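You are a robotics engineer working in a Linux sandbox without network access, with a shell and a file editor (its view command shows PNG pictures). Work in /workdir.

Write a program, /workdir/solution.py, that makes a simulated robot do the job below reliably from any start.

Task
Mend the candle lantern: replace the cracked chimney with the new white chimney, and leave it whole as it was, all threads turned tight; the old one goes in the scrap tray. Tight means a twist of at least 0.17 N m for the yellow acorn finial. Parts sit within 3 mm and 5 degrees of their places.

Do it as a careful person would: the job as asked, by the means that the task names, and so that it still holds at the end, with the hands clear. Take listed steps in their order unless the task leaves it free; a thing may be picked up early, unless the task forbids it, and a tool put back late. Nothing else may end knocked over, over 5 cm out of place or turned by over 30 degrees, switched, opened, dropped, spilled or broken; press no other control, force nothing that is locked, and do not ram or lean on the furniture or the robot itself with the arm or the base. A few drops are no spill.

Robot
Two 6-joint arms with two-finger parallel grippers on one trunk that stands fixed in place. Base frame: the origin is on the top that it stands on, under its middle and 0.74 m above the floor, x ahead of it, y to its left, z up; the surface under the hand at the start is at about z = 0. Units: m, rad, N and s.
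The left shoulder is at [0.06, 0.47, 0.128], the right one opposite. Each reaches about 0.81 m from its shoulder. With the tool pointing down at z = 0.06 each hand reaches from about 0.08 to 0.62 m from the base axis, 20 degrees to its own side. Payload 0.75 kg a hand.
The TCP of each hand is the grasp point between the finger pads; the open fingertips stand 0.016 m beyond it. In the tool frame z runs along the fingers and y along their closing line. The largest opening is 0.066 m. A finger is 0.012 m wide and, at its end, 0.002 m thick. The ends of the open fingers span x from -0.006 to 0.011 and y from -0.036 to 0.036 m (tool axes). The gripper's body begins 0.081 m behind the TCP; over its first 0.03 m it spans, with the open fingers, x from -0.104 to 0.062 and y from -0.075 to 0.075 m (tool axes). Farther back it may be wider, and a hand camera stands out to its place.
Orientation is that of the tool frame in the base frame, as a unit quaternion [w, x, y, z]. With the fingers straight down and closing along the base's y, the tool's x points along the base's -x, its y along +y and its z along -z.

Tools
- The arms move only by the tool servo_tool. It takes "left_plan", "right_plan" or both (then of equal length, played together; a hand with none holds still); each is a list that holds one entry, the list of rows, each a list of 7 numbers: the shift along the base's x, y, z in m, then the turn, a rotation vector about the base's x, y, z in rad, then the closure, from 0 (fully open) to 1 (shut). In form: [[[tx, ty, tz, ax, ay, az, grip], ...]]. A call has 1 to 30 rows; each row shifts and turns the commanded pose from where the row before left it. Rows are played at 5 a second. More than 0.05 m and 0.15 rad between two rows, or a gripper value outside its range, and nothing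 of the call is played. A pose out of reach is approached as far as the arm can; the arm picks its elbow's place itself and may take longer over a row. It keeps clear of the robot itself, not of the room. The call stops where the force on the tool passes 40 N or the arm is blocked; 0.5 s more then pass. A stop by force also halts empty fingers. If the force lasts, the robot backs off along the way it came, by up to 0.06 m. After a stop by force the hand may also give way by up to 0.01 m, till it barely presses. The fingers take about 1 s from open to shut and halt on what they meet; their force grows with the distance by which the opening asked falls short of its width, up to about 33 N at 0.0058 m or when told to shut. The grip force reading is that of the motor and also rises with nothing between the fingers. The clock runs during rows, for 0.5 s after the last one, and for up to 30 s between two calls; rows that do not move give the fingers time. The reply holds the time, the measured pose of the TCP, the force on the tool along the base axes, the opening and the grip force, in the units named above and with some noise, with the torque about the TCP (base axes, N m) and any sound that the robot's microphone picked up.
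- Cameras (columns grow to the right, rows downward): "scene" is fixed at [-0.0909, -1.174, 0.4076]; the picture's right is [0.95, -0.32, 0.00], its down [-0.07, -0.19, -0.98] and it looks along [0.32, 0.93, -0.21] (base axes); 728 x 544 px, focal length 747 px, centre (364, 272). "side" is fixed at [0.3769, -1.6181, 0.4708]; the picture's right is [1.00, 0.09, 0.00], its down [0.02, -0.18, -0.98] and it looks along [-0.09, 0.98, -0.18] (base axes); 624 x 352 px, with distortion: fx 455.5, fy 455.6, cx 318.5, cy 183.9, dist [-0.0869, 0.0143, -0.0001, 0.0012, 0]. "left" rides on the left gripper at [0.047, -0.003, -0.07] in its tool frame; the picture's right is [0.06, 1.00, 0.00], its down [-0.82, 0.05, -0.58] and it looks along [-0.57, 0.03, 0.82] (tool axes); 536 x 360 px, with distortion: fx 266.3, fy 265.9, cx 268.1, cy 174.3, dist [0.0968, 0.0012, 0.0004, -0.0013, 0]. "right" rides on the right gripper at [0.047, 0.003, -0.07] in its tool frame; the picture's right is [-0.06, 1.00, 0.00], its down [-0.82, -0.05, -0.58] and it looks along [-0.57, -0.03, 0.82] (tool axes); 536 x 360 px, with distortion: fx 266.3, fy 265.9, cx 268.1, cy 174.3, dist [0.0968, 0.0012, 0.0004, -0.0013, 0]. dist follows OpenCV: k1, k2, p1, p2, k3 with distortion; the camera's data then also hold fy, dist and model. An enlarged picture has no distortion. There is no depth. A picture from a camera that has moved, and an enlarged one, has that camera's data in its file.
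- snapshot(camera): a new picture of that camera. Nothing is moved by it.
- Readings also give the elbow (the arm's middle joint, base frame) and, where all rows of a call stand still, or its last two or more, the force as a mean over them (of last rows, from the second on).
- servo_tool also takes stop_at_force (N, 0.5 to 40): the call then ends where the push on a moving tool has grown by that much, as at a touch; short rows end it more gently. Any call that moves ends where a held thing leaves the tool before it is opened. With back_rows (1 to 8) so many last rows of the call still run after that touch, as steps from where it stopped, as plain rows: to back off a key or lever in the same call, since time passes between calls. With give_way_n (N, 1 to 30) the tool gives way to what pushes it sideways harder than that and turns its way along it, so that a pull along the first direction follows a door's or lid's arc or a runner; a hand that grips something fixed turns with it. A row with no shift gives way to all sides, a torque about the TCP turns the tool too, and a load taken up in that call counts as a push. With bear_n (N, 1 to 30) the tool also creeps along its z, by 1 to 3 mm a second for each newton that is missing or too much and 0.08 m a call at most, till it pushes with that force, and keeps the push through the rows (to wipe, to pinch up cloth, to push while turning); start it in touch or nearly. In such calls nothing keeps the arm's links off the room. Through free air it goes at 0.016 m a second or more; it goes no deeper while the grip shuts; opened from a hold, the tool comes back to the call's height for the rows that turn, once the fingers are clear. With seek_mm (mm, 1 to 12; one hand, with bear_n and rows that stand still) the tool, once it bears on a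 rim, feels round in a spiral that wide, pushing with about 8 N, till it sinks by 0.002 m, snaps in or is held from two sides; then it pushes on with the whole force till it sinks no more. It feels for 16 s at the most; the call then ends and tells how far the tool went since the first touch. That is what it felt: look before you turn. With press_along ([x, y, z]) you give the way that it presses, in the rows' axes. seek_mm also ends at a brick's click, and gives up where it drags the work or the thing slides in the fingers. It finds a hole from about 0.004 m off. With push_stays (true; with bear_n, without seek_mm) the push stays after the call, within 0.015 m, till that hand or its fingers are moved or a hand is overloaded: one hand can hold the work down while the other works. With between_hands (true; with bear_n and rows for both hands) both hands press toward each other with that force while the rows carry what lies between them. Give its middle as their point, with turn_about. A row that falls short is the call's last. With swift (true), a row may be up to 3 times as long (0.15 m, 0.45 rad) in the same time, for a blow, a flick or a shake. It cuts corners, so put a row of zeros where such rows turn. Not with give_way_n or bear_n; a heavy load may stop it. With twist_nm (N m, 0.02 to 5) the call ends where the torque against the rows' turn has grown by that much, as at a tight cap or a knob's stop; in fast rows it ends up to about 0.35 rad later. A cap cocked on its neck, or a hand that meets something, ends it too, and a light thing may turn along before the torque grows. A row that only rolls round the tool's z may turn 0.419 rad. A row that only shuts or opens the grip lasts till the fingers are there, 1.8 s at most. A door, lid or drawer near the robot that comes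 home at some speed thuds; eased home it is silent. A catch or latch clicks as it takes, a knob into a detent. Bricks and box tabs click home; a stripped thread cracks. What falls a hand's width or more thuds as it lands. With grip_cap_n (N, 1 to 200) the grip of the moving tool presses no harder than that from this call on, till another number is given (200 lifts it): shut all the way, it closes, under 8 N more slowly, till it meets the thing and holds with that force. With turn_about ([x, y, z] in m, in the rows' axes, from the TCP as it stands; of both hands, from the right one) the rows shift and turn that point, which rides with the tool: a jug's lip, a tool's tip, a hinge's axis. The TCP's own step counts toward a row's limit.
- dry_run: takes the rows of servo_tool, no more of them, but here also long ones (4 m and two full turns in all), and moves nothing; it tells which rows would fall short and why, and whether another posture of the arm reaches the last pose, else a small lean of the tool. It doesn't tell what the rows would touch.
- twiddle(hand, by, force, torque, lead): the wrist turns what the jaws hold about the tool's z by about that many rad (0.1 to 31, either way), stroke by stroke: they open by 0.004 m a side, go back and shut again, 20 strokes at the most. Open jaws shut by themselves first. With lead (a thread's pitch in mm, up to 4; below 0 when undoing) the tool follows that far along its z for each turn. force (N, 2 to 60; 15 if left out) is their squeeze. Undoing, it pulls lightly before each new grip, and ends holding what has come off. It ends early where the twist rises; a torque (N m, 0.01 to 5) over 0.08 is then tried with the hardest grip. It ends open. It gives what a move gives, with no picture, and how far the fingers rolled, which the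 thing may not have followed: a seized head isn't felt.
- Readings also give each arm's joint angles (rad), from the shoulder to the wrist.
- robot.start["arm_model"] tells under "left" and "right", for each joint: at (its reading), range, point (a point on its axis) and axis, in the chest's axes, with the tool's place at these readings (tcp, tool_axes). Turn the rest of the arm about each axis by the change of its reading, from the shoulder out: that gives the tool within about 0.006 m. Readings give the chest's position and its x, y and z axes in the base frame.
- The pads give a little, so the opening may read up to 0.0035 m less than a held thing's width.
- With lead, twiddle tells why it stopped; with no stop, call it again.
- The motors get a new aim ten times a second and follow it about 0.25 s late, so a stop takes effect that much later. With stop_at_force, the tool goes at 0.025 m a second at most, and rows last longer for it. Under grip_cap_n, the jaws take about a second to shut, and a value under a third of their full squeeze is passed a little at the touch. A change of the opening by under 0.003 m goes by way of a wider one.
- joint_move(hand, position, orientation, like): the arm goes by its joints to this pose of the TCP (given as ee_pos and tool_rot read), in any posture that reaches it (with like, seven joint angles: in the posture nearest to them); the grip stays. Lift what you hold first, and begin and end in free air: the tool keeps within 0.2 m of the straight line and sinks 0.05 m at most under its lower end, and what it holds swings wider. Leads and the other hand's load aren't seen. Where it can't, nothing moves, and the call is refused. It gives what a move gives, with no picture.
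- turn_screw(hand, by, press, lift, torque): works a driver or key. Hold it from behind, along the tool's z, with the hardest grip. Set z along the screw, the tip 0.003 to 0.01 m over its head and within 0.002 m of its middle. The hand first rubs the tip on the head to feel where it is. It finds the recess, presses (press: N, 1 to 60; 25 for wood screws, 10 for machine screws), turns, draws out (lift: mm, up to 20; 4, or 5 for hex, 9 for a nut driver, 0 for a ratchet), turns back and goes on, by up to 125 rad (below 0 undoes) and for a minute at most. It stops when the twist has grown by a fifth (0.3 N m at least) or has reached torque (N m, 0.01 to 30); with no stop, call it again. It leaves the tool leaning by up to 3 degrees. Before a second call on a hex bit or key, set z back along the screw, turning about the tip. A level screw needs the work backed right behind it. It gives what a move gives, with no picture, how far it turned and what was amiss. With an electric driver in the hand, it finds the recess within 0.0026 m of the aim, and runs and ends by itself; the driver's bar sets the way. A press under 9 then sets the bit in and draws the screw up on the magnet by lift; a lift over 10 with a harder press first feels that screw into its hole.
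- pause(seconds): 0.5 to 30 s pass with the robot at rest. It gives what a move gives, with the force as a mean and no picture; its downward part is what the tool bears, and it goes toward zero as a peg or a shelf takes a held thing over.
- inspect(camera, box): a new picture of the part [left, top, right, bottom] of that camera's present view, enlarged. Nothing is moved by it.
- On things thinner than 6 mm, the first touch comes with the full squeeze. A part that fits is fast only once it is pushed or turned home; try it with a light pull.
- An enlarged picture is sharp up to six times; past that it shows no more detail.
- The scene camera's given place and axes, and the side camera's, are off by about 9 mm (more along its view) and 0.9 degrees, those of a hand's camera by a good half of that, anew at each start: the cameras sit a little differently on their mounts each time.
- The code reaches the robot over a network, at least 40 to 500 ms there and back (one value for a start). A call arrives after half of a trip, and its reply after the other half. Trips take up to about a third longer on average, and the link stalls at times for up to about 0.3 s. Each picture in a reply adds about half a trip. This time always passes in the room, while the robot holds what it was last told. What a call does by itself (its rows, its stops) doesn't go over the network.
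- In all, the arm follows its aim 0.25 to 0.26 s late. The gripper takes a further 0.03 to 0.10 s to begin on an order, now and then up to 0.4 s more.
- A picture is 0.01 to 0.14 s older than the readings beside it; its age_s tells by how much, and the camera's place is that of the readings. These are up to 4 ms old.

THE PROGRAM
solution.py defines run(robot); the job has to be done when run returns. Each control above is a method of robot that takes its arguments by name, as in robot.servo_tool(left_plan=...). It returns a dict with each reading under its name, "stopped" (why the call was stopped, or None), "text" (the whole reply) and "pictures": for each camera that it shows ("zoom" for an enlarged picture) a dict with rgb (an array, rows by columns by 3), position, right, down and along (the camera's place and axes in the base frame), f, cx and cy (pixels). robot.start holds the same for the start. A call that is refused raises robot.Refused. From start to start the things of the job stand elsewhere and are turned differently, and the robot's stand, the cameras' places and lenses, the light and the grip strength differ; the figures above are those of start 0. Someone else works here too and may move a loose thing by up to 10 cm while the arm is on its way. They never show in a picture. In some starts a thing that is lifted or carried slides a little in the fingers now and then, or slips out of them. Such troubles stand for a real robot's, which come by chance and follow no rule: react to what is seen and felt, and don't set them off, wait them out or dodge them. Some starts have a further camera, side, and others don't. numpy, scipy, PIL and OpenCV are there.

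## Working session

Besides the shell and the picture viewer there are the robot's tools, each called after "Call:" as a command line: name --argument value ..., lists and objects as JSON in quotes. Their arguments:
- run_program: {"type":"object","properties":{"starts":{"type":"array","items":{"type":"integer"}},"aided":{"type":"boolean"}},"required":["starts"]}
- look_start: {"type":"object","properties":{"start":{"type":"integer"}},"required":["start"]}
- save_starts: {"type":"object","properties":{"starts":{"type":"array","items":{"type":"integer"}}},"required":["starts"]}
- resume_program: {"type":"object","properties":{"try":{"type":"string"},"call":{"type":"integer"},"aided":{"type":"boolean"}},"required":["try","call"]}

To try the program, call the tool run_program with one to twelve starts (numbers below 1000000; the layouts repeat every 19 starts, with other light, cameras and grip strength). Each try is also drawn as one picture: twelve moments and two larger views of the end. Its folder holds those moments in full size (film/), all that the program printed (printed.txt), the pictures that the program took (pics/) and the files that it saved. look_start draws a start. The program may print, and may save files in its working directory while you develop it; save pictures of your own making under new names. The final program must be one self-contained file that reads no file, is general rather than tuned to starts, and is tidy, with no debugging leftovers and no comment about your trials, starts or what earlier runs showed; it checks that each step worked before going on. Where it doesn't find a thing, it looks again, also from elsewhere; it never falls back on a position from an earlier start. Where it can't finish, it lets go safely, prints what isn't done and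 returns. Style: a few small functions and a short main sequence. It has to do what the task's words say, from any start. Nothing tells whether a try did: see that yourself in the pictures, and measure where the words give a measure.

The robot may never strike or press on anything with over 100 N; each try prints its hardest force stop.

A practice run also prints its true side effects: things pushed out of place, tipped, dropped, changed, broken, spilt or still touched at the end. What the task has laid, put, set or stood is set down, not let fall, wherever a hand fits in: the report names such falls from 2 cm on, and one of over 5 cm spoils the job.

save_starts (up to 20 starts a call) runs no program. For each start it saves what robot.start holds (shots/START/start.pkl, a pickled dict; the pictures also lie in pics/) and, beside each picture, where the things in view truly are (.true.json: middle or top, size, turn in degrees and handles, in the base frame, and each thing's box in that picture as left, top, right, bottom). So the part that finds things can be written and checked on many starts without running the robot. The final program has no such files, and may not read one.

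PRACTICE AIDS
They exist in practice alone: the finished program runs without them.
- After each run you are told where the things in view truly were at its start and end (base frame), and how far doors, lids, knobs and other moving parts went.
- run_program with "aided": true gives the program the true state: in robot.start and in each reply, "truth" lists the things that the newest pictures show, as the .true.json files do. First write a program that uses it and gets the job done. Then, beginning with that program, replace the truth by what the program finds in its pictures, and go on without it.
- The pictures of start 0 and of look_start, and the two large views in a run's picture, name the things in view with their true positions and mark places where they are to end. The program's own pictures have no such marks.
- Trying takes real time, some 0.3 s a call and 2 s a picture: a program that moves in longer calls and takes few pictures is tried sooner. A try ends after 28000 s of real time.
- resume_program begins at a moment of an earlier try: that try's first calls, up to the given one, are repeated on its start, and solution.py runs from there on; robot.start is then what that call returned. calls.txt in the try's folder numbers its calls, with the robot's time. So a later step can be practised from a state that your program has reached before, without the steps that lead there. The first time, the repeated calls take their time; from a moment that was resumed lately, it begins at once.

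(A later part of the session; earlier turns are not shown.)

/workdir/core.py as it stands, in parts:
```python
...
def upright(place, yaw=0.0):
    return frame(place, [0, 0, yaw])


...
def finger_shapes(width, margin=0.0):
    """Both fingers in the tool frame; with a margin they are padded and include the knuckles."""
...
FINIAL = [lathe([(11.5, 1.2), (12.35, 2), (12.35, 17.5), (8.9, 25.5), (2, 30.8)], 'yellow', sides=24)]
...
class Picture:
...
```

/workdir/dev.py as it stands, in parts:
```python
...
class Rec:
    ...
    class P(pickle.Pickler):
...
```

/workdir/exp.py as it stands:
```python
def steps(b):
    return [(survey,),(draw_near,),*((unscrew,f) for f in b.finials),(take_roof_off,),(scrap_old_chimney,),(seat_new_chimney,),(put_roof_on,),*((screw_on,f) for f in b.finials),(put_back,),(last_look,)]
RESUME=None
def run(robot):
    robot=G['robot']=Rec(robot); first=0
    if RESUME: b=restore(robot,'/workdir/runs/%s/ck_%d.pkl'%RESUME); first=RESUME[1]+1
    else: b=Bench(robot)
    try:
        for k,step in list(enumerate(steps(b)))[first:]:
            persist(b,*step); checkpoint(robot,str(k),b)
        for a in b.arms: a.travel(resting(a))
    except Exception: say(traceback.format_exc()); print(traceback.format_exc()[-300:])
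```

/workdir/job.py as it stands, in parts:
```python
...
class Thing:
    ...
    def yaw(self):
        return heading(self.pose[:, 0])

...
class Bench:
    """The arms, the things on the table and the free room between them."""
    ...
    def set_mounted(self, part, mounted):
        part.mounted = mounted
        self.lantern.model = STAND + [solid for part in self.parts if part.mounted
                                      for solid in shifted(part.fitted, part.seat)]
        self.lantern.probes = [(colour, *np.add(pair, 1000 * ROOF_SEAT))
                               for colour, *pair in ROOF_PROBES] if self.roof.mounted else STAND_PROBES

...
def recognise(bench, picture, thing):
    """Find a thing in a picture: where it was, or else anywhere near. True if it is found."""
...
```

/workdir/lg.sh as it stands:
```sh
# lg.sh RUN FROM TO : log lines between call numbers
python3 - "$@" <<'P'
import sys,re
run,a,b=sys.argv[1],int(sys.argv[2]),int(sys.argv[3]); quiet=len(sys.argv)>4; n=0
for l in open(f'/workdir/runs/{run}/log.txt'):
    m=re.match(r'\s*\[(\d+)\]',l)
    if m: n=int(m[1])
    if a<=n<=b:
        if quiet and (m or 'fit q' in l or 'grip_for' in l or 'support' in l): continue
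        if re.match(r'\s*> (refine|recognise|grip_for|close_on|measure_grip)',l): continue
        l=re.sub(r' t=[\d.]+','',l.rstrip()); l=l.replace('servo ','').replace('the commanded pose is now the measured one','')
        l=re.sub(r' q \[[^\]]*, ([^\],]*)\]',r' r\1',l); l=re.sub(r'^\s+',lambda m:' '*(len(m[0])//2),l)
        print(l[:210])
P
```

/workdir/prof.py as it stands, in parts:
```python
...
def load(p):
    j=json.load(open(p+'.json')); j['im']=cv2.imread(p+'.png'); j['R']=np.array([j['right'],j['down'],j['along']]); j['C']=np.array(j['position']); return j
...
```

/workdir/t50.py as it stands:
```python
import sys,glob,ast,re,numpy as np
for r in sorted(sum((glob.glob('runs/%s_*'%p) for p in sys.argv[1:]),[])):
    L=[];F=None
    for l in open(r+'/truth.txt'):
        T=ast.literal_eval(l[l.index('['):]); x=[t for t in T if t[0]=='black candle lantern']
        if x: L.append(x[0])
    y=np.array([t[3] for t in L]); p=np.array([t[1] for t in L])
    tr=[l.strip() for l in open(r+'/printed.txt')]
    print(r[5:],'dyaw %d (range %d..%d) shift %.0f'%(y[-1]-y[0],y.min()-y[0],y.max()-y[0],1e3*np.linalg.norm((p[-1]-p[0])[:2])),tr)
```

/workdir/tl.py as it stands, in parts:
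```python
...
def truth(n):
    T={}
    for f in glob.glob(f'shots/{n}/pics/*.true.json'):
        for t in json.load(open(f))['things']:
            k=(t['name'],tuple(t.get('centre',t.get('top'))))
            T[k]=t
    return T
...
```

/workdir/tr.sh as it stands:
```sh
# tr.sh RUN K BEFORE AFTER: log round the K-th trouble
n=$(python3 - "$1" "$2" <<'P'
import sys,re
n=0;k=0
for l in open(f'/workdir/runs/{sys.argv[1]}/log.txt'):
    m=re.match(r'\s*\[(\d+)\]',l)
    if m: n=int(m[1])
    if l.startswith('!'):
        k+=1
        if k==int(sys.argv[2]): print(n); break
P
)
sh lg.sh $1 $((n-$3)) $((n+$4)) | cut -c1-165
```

```bash
cd /workdir && cat > t56.py <<'E'
import pickle,glob,time,sys,re,types
exec(open('core.py').read()); exec(open('job.py').read())
def pic(path):
    d=pickle.load(open(path,'rb')); p=Picture.__new__(Picture)
    p.rgb=d['rgb'].astype(np.float32); p.focal=d['focal']; p.centre=d['centre']; p.dist=d['dist']; p.pose=d['pose']
    p.blockers=[(s,d['tool']) for s in finger_shapes(d['opening'],0.0015)]
    if d['load']=='finial': p.blockers+=[(s,d['tool']@d['grip']) for s in FINIAL]
    return p,d
class R: start=pickle.load(open(sorted(glob.glob('shots/*/start.pkl'))[0],'rb'))
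for run in('044_start76','044_start79','044_start83'):
    L=open(f'runs/{run}/log.txt').read().split('\n'); done=0
    for i,l in enumerate(L):
        if l.startswith('  > tighten') or l.startswith(' > tighten'): done+=1
        m=re.match(r'\s*< recognise True p\[([^\]]*)\].* yaw(\S+) TRUE .* yaw(\S+)',l)
        if m and done:
            j=i
            while '> recognise' not in L[j]: j-=1
            if 'lantern' not in L[j]: continue
            n=int(re.search(r'n=(\d+)',L[j])[1]); p,d=pic(f'runs/{run}/looks/{n:04d}.pkl')
            b=Bench(R); b.set_mounted(b.old,False); b.set_mounted(b.new,True)
            for k,f in enumerate(b.finials): b.set_mounted(f,k<done)
            b.lantern.pose=upright(np.array(m[1].split(),float)/1e3,np.radians(float(m[2])))
            t=time.time(); ok=recognise(b,p,b.lantern)
            print(run,n,ok,'old err %.1f new err %.1f'%((float(m[2])-float(m[3])+60)%120-60,(np.degrees(b.lantern.yaw)-float(m[3])+60)%120-60),'%.1fs'%(time.time()-t))
E
python3 t56.py
```

```text
044_start76 938 True old err 15.6 new err 4.7 3.3s
044_start76 987 True old err 15.8 new err 0.6 3.2s
044_start76 1036 True old err 16.0 new err 0.8 3.2s
044_start76 1083 True old err 14.7 new err 1.2 2.9s
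044_start76 1131 True old err 15.5 new err 0.6 3.0s
044_start76 1178 True old err 15.6 new err 0.8 2.9s
044_start76 1225 True old err 16.1 new err 0.7 3.3s
044_start79 972 True old err 8.1 new err -0.3 3.7s
044_start79 1230 True old err 12.1 new err 0.8 3.2s
044_start79 1275 True old err 11.7 new err 0.6 2.9s
044_start79 1321 True old err 10.2 new err -0.5 2.9s
044_start79 1463 True old err -0.8 new err 1.3 3.1s
044_start83 800 True old err 5.6 new err -1.1 2.8s
044_start83 1051 True old err 10.8 new err -0.4 2.8s
044_start83 1099 True old err 7.8 new err -0.2 2.8s
044_start83 1343 True old err -0.7 new err -0.6 3.2s
```

Call:
run_program --starts '[76,77,79,81,85,86,87,88,89,90]' --aided true

```text
start 76: the program ran to its end; ended at 2640 s after 1401 calls; force stops 0; side effects: none; picture: runs/045_start76/film.png
truly, at the start (base frame, m): black candle lantern middle [0.345, 0.047, 0.084], turned -99.0 degrees; white chimney middle [0.312, -0.142, 0.062], turned -135.0 degrees; round lantern roof middle [0.345, 0.047, 0.189], turned -99.0 degrees; yellow acorn finial middle [0.406, 0.037, 0.175], turned -99.0 degrees; yellow acorn finial middle [0.323, 0.105, 0.175], turned -99.0 degrees; yellow acorn finial middle [0.306, -0.001, 0.175], turned -99.0 degrees; cracked chimney middle [0.345, 0.047, 0.086], turned -99.0 degrees; scrap tray top [0.275, -0.29, 0.004], turned -90.0 degrees; wooden crow middle [0.3, 0.224, 0.041], turned -90.0 degrees; black sheep head middle [0.21, 0.242, 0.041], turned -90.0 degrees; scrap tray middle [0.275, -0.29, 0.015], turned -90.0 degrees; leaflet middle [0.583, -0.06, 0.133], turned -90.0 degrees; red drilled plinth middle [0.285, 0.4, 0.02], turned -90.0 degrees
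truly, at the end (base frame, m): black candle lantern middle [0.347, 0.046, 0.084], turned -99.0 degrees; white chimney middle [0.346, 0.045, 0.086], turned -123.0 degrees; round lantern roof middle [0.346, 0.046, 0.189], turned -99.0 degrees; yellow acorn finial middle [0.408, 0.036, 0.175], turned 45.0 degrees; yellow acorn finial middle [0.324, 0.104, 0.175], turned 55.0 degrees; yellow acorn finial middle [0.307, -0.002, 0.175], turned 49.0 degrees; cracked chimney middle [0.277, -0.289, 0.066], turned -111.0 degrees; scrap tray top [0.275, -0.29, 0.004], turned -90.0 degrees; red drilled plinth middle [0.285, 0.4, 0.02], turned -90.0 degrees; black dowel leg middle [0.199, 0.564, 0.048], turned -90.0 degrees; black dowel leg middle [0.251, 0.616, 0.048], turned -90.0 degrees; woolly sheep body middle [0.355, 0.595, 0.03], turned -90.0 degrees; black dowel leg middle [0.199, 0.616, 0.048], turned -90.0 degrees; finished sample sheep middle [0.515, 0.42, 0.097], turned -102.0 degrees; scrap tray middle [0.275, -0.29, 0.015], turned -90.0 degrees; wooden crow middle [0.3, 0.224, 0.041], turned -90.0 degrees

start 77: the program ran to its end; ended at 2566 s after 1404 calls; force stops 0; side effects: none; picture: runs/045_start77/film.png
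truly, at the start (base frame, m): black candle lantern middle [0.337, 0.063, 0.084], turned -99.0 degrees; white chimney middle [0.144, 0.006, 0.062], turned 163.0 degrees; round lantern roof middle [0.337, 0.063, 0.189], turned -99.0 degrees; yellow acorn finial middle [0.398, 0.053, 0.175], turned -99.0 degrees; yellow acorn finial middle [0.315, 0.121, 0.175], turned -99.0 degrees; yellow acorn finial middle [0.297, 0.015, 0.175], turned -99.0 degrees; cracked chimney middle [0.337, 0.063, 0.086], turned -99.0 degrees; scrap tray top [0.275, -0.29, 0.004], turned -90.0 degrees; wooden crow middle [0.3, 0.224, 0.041], turned -90.0 degrees; black sheep head middle [0.21, 0.242, 0.041], turned -90.0 degrees; leaflet middle [0.555, -0.051, 0.133], turned -87.0 degrees; scrap tray middle [0.275, -0.29, 0.015], turned -90.0 degrees; red drilled plinth middle [0.285, 0.4, 0.02], turned -90.0 degrees
truly, at the end (base frame, m): black candle lantern middle [0.339, 0.06, 0.084], turned -99.0 degrees; white chimney middle [0.34, 0.06, 0.086], turned -173.0 degrees; round lantern roof middle [0.339, 0.06, 0.189], turned -99.0 degrees; yellow acorn finial middle [0.4, 0.051, 0.175], turned -42.0 degrees; yellow acorn finial middle [0.317, 0.118, 0.175], turned 50.0 degrees; yellow acorn finial middle [0.3, 0.012, 0.175], turned -45.0 degrees; cracked chimney middle [0.276, -0.287, 0.066], turned -108.0 degrees; scrap tray top [0.275, -0.29, 0.004], turned -90.0 degrees; black dowel leg middle [0.251, 0.564, 0.048], turned -90.0 degrees; red drilled plinth middle [0.285, 0.4, 0.02], turned -90.0 degrees; black dowel leg middle [0.199, 0.564, 0.048], turned -90.0 degrees; black dowel leg middle [0.251, 0.616, 0.048], turned -90.0 degrees; woolly sheep body middle [0.355, 0.595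, 0.03], turned -90.0 degrees; black dowel leg middle [0.199, 0.616, 0.048], turned -90.0 degrees; finished sample sheep middle [0.515, 0.42, 0.097], turned -102.0 degrees; scrap tray middle [0.275, -0.29, 0.015], turned -90.0 degrees

start 79: the program ran to its end; ended at 2263 s after 1316 calls; force stops 0; side effects: none; picture: runs/045_start79/film.png
truly, at the start (base frame, m): black candle lantern middle [0.224, 0.009, 0.084], turned -80.0 degrees; white chimney middle [0.38, 0.114, 0.062], turned 176.0 degrees; round lantern roof middle [0.224, 0.009, 0.189], turned -80.0 degrees; yellow acorn finial middle [0.285, 0.02, 0.175], turned -80.0 degrees; yellow acorn finial middle [0.184, 0.056, 0.175], turned -80.0 degrees; yellow acorn finial middle [0.203, -0.05, 0.175], turned -80.0 degrees; cracked chimney middle [0.224, 0.009, 0.086], turned -80.0 degrees; scrap tray top [0.325, -0.29, 0.004], turned -90.0 degrees; black dowel leg middle [0.301, 0.564, 0.048], turned -90.0 degrees; red drilled plinth middle [0.335, 0.4, 0.02], turned -90.0 degrees; woolly sheep body middle [0.405, 0.595, 0.03], turned -90.0 degrees; finished sample sheep middle [0.565, 0.42, 0.097], turned -102.0 degrees; black dowel leg middle [0.301, 0.616, 0.048], turned -90.0 degrees; black dowel leg middle [0.249, 0.564, 0.048], turned -90.0 degrees; scrap tray middle [0.325, -0.29, 0.015], turned -90.0 degrees; black dowel leg middle [0.249, 0.616, 0.048], turned -90.0 degrees
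truly, at the end (base frame, m): black candle lantern middle [0.222, 0.009, 0.084], turned -79.0 degrees; white chimney middle [0.222, 0.008, 0.086], turned 158.0 degrees; round lantern roof middle [0.222, 0.008, 0.189], turned -80.0 degrees; yellow acorn finial middle [0.283, 0.02, 0.175], turned 70.0 degrees; yellow acorn finial middle [0.182, 0.056, 0.175], turned 78.0 degrees; yellow acorn finial middle [0.202, -0.05, 0.175], turned 81.0 degrees; cracked chimney middle [0.326, -0.291, 0.066], turned -115.0 degrees; scrap tray top [0.325, -0.29, 0.004], turned -90.0 degrees; black dowel leg middle [0.301, 0.564, 0.048], turned -90.0 degrees; black dowel leg middle [0.249, 0.564, 0.048], turned -90.0 degrees; red drilled plinth middle [0.335, 0.4, 0.02], turned -90.0 degrees; black dowel leg middle [0.301, 0.616, 0.048], turned -90.0 degrees; black dowel leg middle [0.249, 0.616, 0.048], turned -90.0 degrees; woolly sheep body middle [0.405, 0.595, 0.03], turned -90.0 degrees; scrap tray middle [0.325, -0.29, 0.015], turned -90.0 degrees; black sheep head middle [0.26, 0.242, 0.041], turned -90.0 degrees

start 81: the program ran to its end; ended at 2247 s after 1372 calls; force stops 0; side effects: none; picture: runs/045_start81/film.png
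truly, at the start (base frame, m): black candle lantern middle [0.189, 0.057, 0.084], turned -96.0 degrees; white chimney middle [0.365, 0.063, 0.062], turned -2.0 degrees; round lantern roof middle [0.189, 0.057, 0.189], turned -96.0 degrees; yellow acorn finial middle [0.25, 0.051, 0.175], turned -96.0 degrees; yellow acorn finial middle [0.163, 0.114, 0.175], turned -96.0 degrees; yellow acorn finial middle [0.152, 0.007, 0.175], turned -96.0 degrees; cracked chimney middle [0.189, 0.057, 0.086], turned -96.0 degrees; scrap tray top [0.279, -0.189, 0.004], turned -19.0 degrees; wooden crow middle [0.3, 0.224, 0.041], turned -90.0 degrees; black sheep head middle [0.21, 0.242, 0.041], turned -90.0 degrees; scrap tray middle [0.279, -0.189, 0.015], turned -19.0 degrees; leaflet middle [0.563, -0.01, 0.133], turned -86.0 degrees; red drilled plinth middle [0.285, 0.4, 0.02], turned -90.0 degrees; finished sample sheep middle [0.515, 0.42, 0.097], turned -102.0 degrees
truly, at the end (base frame, m): black candle lantern middle [0.184, 0.061, 0.084], turned -109.0 degrees; white chimney middle [0.183, 0.061, 0.086], turned -41.0 degrees; round lantern roof middle [0.182, 0.061, 0.189], turned -109.0 degrees; yellow acorn finial middle [0.242, 0.041, 0.175], turned 22.0 degrees; yellow acorn finial middle [0.172, 0.122, 0.175], turned 19.0 degrees; yellow acorn finial middle [0.137, 0.02, 0.175], turned 45.0 degrees; cracked chimney middle [0.279, -0.187, 0.066], turned -95.0 degrees; scrap tray top [0.279, -0.189, 0.004], turned -19.0 degrees; black dowel leg middle [0.251, 0.564, 0.048], turned -90.0 degrees; red drilled plinth middle [0.285, 0.4, 0.02], turned -90.0 degrees; black dowel leg middle [0.199, 0.564, 0.048], turned -90.0 degrees; black dowel leg middle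 [0.251, 0.616, 0.048], turned -90.0 degrees; woolly sheep body middle [0.355, 0.595, 0.03], turned -90.0 degrees; black dowel leg middle [0.199, 0.616, 0.048], turned -90.0 degrees; finished sample sheep middle [0.515, 0.42, 0.097], turned -102.0 degrees; wooden crow middle [0.3, 0.224, 0.041], turned -90.0 degrees
screw_on: the finial did not go on its stud

start 85: the program ran to its end; ended at 2431 s after 1328 calls; force stops 0; side effects: none; picture: runs/045_start85/film.png
truly, at the start (base frame, m): black candle lantern middle [0.266, 0.038, 0.084], turned -13.0 degrees; white chimney middle [0.337, -0.137, 0.062], turned 66.0 degrees; round lantern roof middle [0.266, 0.038, 0.189], turned -13.0 degrees; yellow acorn finial middle [0.28, 0.099, 0.175], turned -13.0 degrees; yellow acorn finial middle [0.206, 0.02, 0.175], turned -13.0 degrees; yellow acorn finial middle [0.311, -0.004, 0.175], turned -13.0 degrees; cracked chimney middle [0.266, 0.038, 0.086], turned -13.0 degrees; scrap tray top [0.275, -0.29, 0.004], turned -90.0 degrees; wooden crow middle [0.3, 0.224, 0.041], turned -90.0 degrees; black sheep head middle [0.21, 0.242, 0.041], turned -90.0 degrees; scrap tray middle [0.275, -0.29, 0.015], turned -90.0 degrees; leaflet middle [0.564, -0.136, 0.133], turned -86.0 degrees; red drilled plinth middle [0.285, 0.4, 0.02], turned -90.0 degrees
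truly, at the end (base frame, m): black candle lantern middle [0.276, 0.035, 0.084], turned -12.0 degrees; white chimney middle [0.276, 0.036, 0.086], turned 76.0 degrees; round lantern roof middle [0.276, 0.035, 0.189], turned -13.0 degrees; yellow acorn finial middle [0.289, 0.096, 0.175], turned 128.0 degrees; yellow acorn finial middle [0.216, 0.016, 0.175], turned 111.0 degrees; yellow acorn finial middle [0.321, -0.006, 0.175], turned 77.0 degrees; cracked chimney middle [0.272, -0.288, 0.066], turned -49.0 degrees; scrap tray top [0.275, -0.29, 0.004], turned -90.0 degrees; red drilled plinth middle [0.285, 0.4, 0.02], turned -90.0 degrees; black dowel leg middle [0.251, 0.616, 0.048], turned -90.0 degrees; woolly sheep body middle [0.355, 0.595, 0.03], turned -90.0 degrees; black dowel leg middle [0.199, 0.616, 0.048], turned -90.0 degrees; finished sample sheep middle [0.515, 0.42, 0.097], turned -102.0 degrees; scrap tray middle [0.275, -0.29, 0.015], turned -90.0 degrees; wooden crow middle [0.3, 0.224, 0.041], turned -90.0 degrees; black sheep head middle [0.21, 0.242, 0.041], turned -90.0 degrees
screw_on: the finial is not where it was

start 86: the program ran to its end; ended at 1272 s after 608 calls; force stops 0; side effects: none; picture: runs/045_start86/film.png
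truly, at the start (base frame, m): black candle lantern middle [0.321, 0.034, 0.084], turned -64.0 degrees; white chimney middle [0.142, -0.16, 0.062], turned 156.0 degrees; round lantern roof middle [0.321, 0.034, 0.189], turned -64.0 degrees; yellow acorn finial middle [0.377, 0.061, 0.175], turned -64.0 degrees; yellow acorn finial middle [0.27, 0.069, 0.175], turned -64.0 degrees; yellow acorn finial middle [0.317, -0.028, 0.175], turned -64.0 degrees; cracked chimney middle [0.321, 0.034, 0.086], turned -64.0 degrees; scrap tray top [0.275, -0.29, 0.004], turned -90.0 degrees; wooden crow middle [0.3, 0.224, 0.041], turned -90.0 degrees; black sheep head middle [0.21, 0.242, 0.041], turned -90.0 degrees; scrap tray middle [0.275, -0.29, 0.015], turned -90.0 degrees; leaflet middle [0.557, -0.114, 0.133], turned -89.0 degrees; red drilled plinth middle [0.285, 0.4, 0.02], turned -90.0 degrees
truly, at the end (base frame, m): black candle lantern middle [0.324, 0.032, 0.084], turned -64.0 degrees; white chimney middle [0.324, 0.033, 0.086], turned 143.0 degrees; round lantern roof middle [0.325, 0.032, 0.189], turned -64.0 degrees; yellow acorn finial middle [0.013, 0.085, 0.016], turned -104.0 degrees; yellow acorn finial middle [0.11, 0.223, 0.016], turned -92.0 degrees; yellow acorn finial middle [0.325, -0.422, 0.016], turned -123.0 degrees; cracked chimney middle [0.275, -0.29, 0.066], turned -109.0 degrees; scrap tray top [0.275, -0.29, 0.004], turned -90.0 degrees; black sheep head middle [0.21, 0.242, 0.041], turned -90.0 degrees; scrap tray middle [0.275, -0.29, 0.015], turned -90.0 degrees; wooden crow middle [0.3, 0.224, 0.041], turned -90.0 degrees
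screw_on: the finial is not where it was
screw_on: the left arm did not get through a move: out of reach
screw_on: the left arm did not get through a move: out of reach
screw_on: the left arm did not get through a move: out of reach
screw_on: the left arm did not get through a move: out of reach
screw_on: the left arm did not get through a move: out of reach
screw_on: the left arm did not get through a move: out of reach
olution.py", line 1416, in play
    try: return _play(self,path,**k)
                ~~~~~^^^^^^^^^^^^^^^
  File "solution.py", line 471, in play
    raise Trouble(f'the {self.name} arm did not get through a move: {stopped}')
<run_path>.Trouble: the left arm did not get through a move: out of reach

start 87: the program ran to its end; ended at 2706 s after 1312 calls; force stops 0; side effects: none; picture: runs/045_start87/film.png
truly, at the start (base frame, m): black candle lantern middle [0.192, 0.007, 0.084], turned -99.0 degrees; white chimney middle [0.402, -0.21, 0.062], turned -94.0 degrees; round lantern roof middle [0.192, 0.007, 0.189], turned -99.0 degrees; yellow acorn finial middle [0.253, -0.002, 0.175], turned -99.0 degrees; yellow acorn finial middle [0.169, 0.065, 0.175], turned -99.0 degrees; yellow acorn finial middle [0.153, -0.041, 0.175], turned -99.0 degrees; cracked chimney middle [0.192, 0.007, 0.086], turned -99.0 degrees; scrap tray top [0.265, -0.217, 0.004], turned 172.0 degrees; black sheep head middle [0.26, 0.192, 0.041], turned -90.0 degrees; wooden crow middle [0.35, 0.174, 0.041], turned -90.0 degrees; scrap tray middle [0.265, -0.217, 0.015], turned 172.0 degrees; red drilled plinth middle [0.335, 0.35, 0.02], turned -90.0 degrees; leaflet middle [0.614, -0.21, 0.133], turned -86.0 degrees
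truly, at the end (base frame, m): black candle lantern middle [0.199, 0.004, 0.084], turned -110.0 degrees; white chimney middle [0.199, 0.003, 0.086], turned -71.0 degrees; round lantern roof middle [0.2, 0.004, 0.189], turned -111.0 degrees; yellow acorn finial middle [0.257, -0.018, 0.175], turned 29.0 degrees; yellow acorn finial middle [0.189, 0.065, 0.175], turned 146.0 degrees; yellow acorn finial middle [0.152, -0.036, 0.175], turned 30.0 degrees; cracked chimney middle [0.264, -0.215, 0.066], turned -99.0 degrees; scrap tray top [0.265, -0.217, 0.004], turned 172.0 degrees; black dowel leg middle [0.301, 0.514, 0.048], turned -90.0 degrees; black dowel leg middle [0.249, 0.514, 0.048], turned -90.0 degrees; black dowel leg middle [0.301, 0.566, 0.048], turned -90.0 degrees; black dowel leg middle [0.249, 0.566, 0.048], turned -90.0 degrees; woolly sheep body middle [0.405, 0.545, 0.03], turned -90.0 degrees; red drilled plinth middle [0.335, 0.35, 0.02], turned -90.0 degrees; finished sample sheep middle [0.565, 0.37, 0.097], turned -102.0 degrees; black sheep head middle [0.26, 0.192, 0.041], turned -90.0 degrees
screw_on: the finial is not where it was

start 88: the program ran to its end; ended at 2361 s after 1442 calls; force stops 0; side effects: none; picture: runs/045_start88/film.png
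truly, at the start (base frame, m): black candle lantern middle [0.179, -0.088, 0.084], turned -143.0 degrees; white chimney middle [0.428, -0.126, 0.062], turned -58.0 degrees; round lantern roof middle [0.179, -0.088, 0.189], turned -143.0 degrees; yellow acorn finial middle [0.216, -0.138, 0.175], turned -143.0 degrees; yellow acorn finial middle [0.203, -0.031, 0.175], turned -143.0 degrees; yellow acorn finial middle [0.117, -0.096, 0.175], turned -143.0 degrees; cracked chimney middle [0.179, -0.088, 0.086], turned -143.0 degrees; scrap tray top [0.325, -0.34, 0.004], turned -90.0 degrees; black dowel leg middle [0.301, 0.514, 0.048], turned -90.0 degrees; black dowel leg middle [0.249, 0.514, 0.048], turned -90.0 degrees; black dowel leg middle [0.301, 0.566, 0.048], turned -90.0 degrees; black dowel leg middle [0.249, 0.566, 0.048], turned -90.0 degrees; woolly sheep body middle [0.405, 0.545, 0.03], turned -90.0 degrees; red drilled plinth middle [0.335, 0.35, 0.02], turned -90.0 degrees; scrap tray middle [0.325, -0.34, 0.015], turned -90.0 degrees; finished sample sheep middle [0.565, 0.37, 0.097], turned -102.0 degrees
truly, at the end (base frame, m): black candle lantern middle [0.187, -0.1, 0.084], turned -144.0 degrees; white chimney middle [0.188, -0.099, 0.086], turned -39.0 degrees; round lantern roof middle [0.188, -0.101, 0.189], turned -145.0 degrees; yellow acorn finial middle [0.224, -0.151, 0.175], turned -1.0 degrees; yellow acorn finial middle [0.213, -0.044, 0.175], turned -16.0 degrees; yellow acorn finial middle [0.126, -0.106, 0.175], turned 0.0 degrees; cracked chimney middle [0.326, -0.34, 0.066], turned 175.0 degrees; scrap tray top [0.325, -0.34, 0.004], turned -90.0 degrees; black dowel leg middle [0.301, 0.514, 0.048], turned -90.0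 degrees; black dowel leg middle [0.249, 0.514, 0.048], turned -90.0 degrees; black dowel leg middle [0.301, 0.566, 0.048], turned -90.0 degrees; black dowel leg middle [0.249, 0.566, 0.048], turned -90.0 degrees; woolly sheep body middle [0.405, 0.545, 0.03], turned -90.0 degrees; red drilled plinth middle [0.335, 0.35, 0.02], turned -90.0 degrees; scrap tray middle [0.325, -0.34, 0.015], turned -90.0 degrees; finished sample sheep middle [0.565, 0.37, 0.097], turned -102.0 degrees
screw_on: the finial did not go on its stud

start 89: the program ran to its end; ended at 2354 s after 1237 calls; force stops 0; side effects: none; picture: runs/045_start89/film.png
truly, at the start (base frame, m): black candle lantern middle [0.222, 0.013, 0.084], turned -68.0 degrees; white chimney middle [0.398, -0.121, 0.062], turned 90.0 degrees; round lantern roof middle [0.222, 0.013, 0.189], turned -68.0 degrees; yellow acorn finial middle [0.279, 0.037, 0.175], turned -68.0 degrees; yellow acorn finial middle [0.173, 0.051, 0.175], turned -68.0 degrees; yellow acorn finial middle [0.214, -0.048, 0.175], turned -68.0 degrees; cracked chimney middle [0.222, 0.013, 0.086], turned -68.0 degrees; scrap tray top [0.275, -0.29, 0.004], turned -90.0 degrees; wooden crow middle [0.3, 0.224, 0.041], turned -90.0 degrees; black sheep head middle [0.21, 0.242, 0.041], turned -90.0 degrees; scrap tray middle [0.275, -0.29, 0.015], turned -90.0 degrees; leaflet middle [0.571, -0.063, 0.133], turned -91.0 degrees; red drilled plinth middle [0.285, 0.4, 0.02], turned -90.0 degrees
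truly, at the end (base frame, m): black candle lantern middle [0.223, 0.021, 0.084], turned -75.0 degrees; white chimney middle [0.223, 0.02, 0.086], turned 108.0 degrees; round lantern roof middle [0.222, 0.02, 0.189], turned -75.0 degrees; yellow acorn finial middle [0.283, 0.037, 0.175], turned 59.0 degrees; yellow acorn finial middle [0.179, 0.064, 0.175], turned 58.0 degrees; yellow acorn finial middle [0.208, -0.039, 0.175], turned 78.0 degrees; cracked chimney middle [0.273, -0.29, 0.066], turned -111.0 degrees; scrap tray top [0.275, -0.29, 0.004], turned -90.0 degrees; black dowel leg middle [0.251, 0.564, 0.048], turned -90.0 degrees; black dowel leg middle [0.199, 0.564, 0.048], turned -90.0 degrees; red drilled plinth middle [0.285, 0.4, 0.02], turned -90.0 degrees; black dowel leg middle [0.251, 0.616, 0.048], turned -90.0 degrees; woolly sheep body middle [0.355, 0.595, 0.03], turned -90.0 degrees; black dowel leg middle [0.199, 0.616, 0.048], turned -90.0 degrees; finished sample sheep middle [0.515, 0.42, 0.097], turned -102.0 degrees; scrap tray middle [0.275, -0.29, 0.015], turned -90.0 degrees
scrap_old_chimney: the cracked chimney slipped from the right hand

start 90: the program ran to its end; ended at 2490 s after 1257 calls; force stops 0; side effects: none; picture: runs/045_start90/film.png
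truly, at the start (base frame, m): black candle lantern middle [0.259, -0.071, 0.084], turned -107.0 degrees; white chimney middle [0.436, -0.043, 0.062], turned 113.0 degrees; round lantern roof middle [0.259, -0.071, 0.189], turned -107.0 degrees; yellow acorn finial middle [0.319, -0.089, 0.175], turned -107.0 degrees; yellow acorn finial middle [0.245, -0.011, 0.175], turned -107.0 degrees; yellow acorn finial middle [0.214, -0.114, 0.175], turned -107.0 degrees; cracked chimney middle [0.259, -0.071, 0.086], turned -107.0 degrees; scrap tray top [0.294, -0.337, 0.004], turned 105.0 degrees; black dowel leg middle [0.301, 0.464, 0.048], turned -90.0 degrees; woolly sheep body middle [0.405, 0.495, 0.03], turned -90.0 degrees; black dowel leg middle [0.301, 0.516, 0.048], turned -90.0 degrees; black dowel leg middle [0.249, 0.464, 0.048], turned -90.0 degrees; black dowel leg middle [0.249, 0.516, 0.048], turned -90.0 degrees; scrap tray middle [0.294, -0.337, 0.015], turned 105.0 degrees; red drilled plinth middle [0.335, 0.3, 0.02], turned -90.0 degrees; finished sample sheep middle [0.565, 0.32, 0.097], turned -102.0 degrees
truly, at the end (base frame, m): black candle lantern middle [0.248, -0.076, 0.084], turned -114.0 degrees; white chimney middle [0.249, -0.075, 0.086], turned 117.0 degrees; round lantern roof middle [0.248, -0.076, 0.189], turned -114.0 degrees; yellow acorn finial middle [0.305, -0.101, 0.175], turned -150.0 degrees; yellow acorn finial middle [0.241, -0.015, 0.175], turned 10.0 degrees; yellow acorn finial middle [0.198, -0.113, 0.175], turned 15.0 degrees; cracked chimney middle [0.293, -0.339, 0.066], turned -121.0 degrees; scrap tray top [0.294, -0.337, 0.004], turned 105.0 degrees; black dowel leg middle [0.301, 0.464, 0.048], turned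 -90.0 degrees; black dowel leg middle [0.301, 0.516, 0.048], turned -90.0 degrees; black dowel leg middle [0.249, 0.464, 0.048], turned -90.0 degrees; black dowel leg middle [0.249, 0.516, 0.048], turned -90.0 degrees; woolly sheep body middle [0.405, 0.495, 0.03], turned -90.0 degrees; scrap tray middle [0.294, -0.337, 0.015], turned 105.0 degrees; red drilled plinth middle [0.335, 0.3, 0.02], turned -90.0 degrees; finished sample sheep middle [0.565, 0.32, 0.097], turned -102.0 degrees
```

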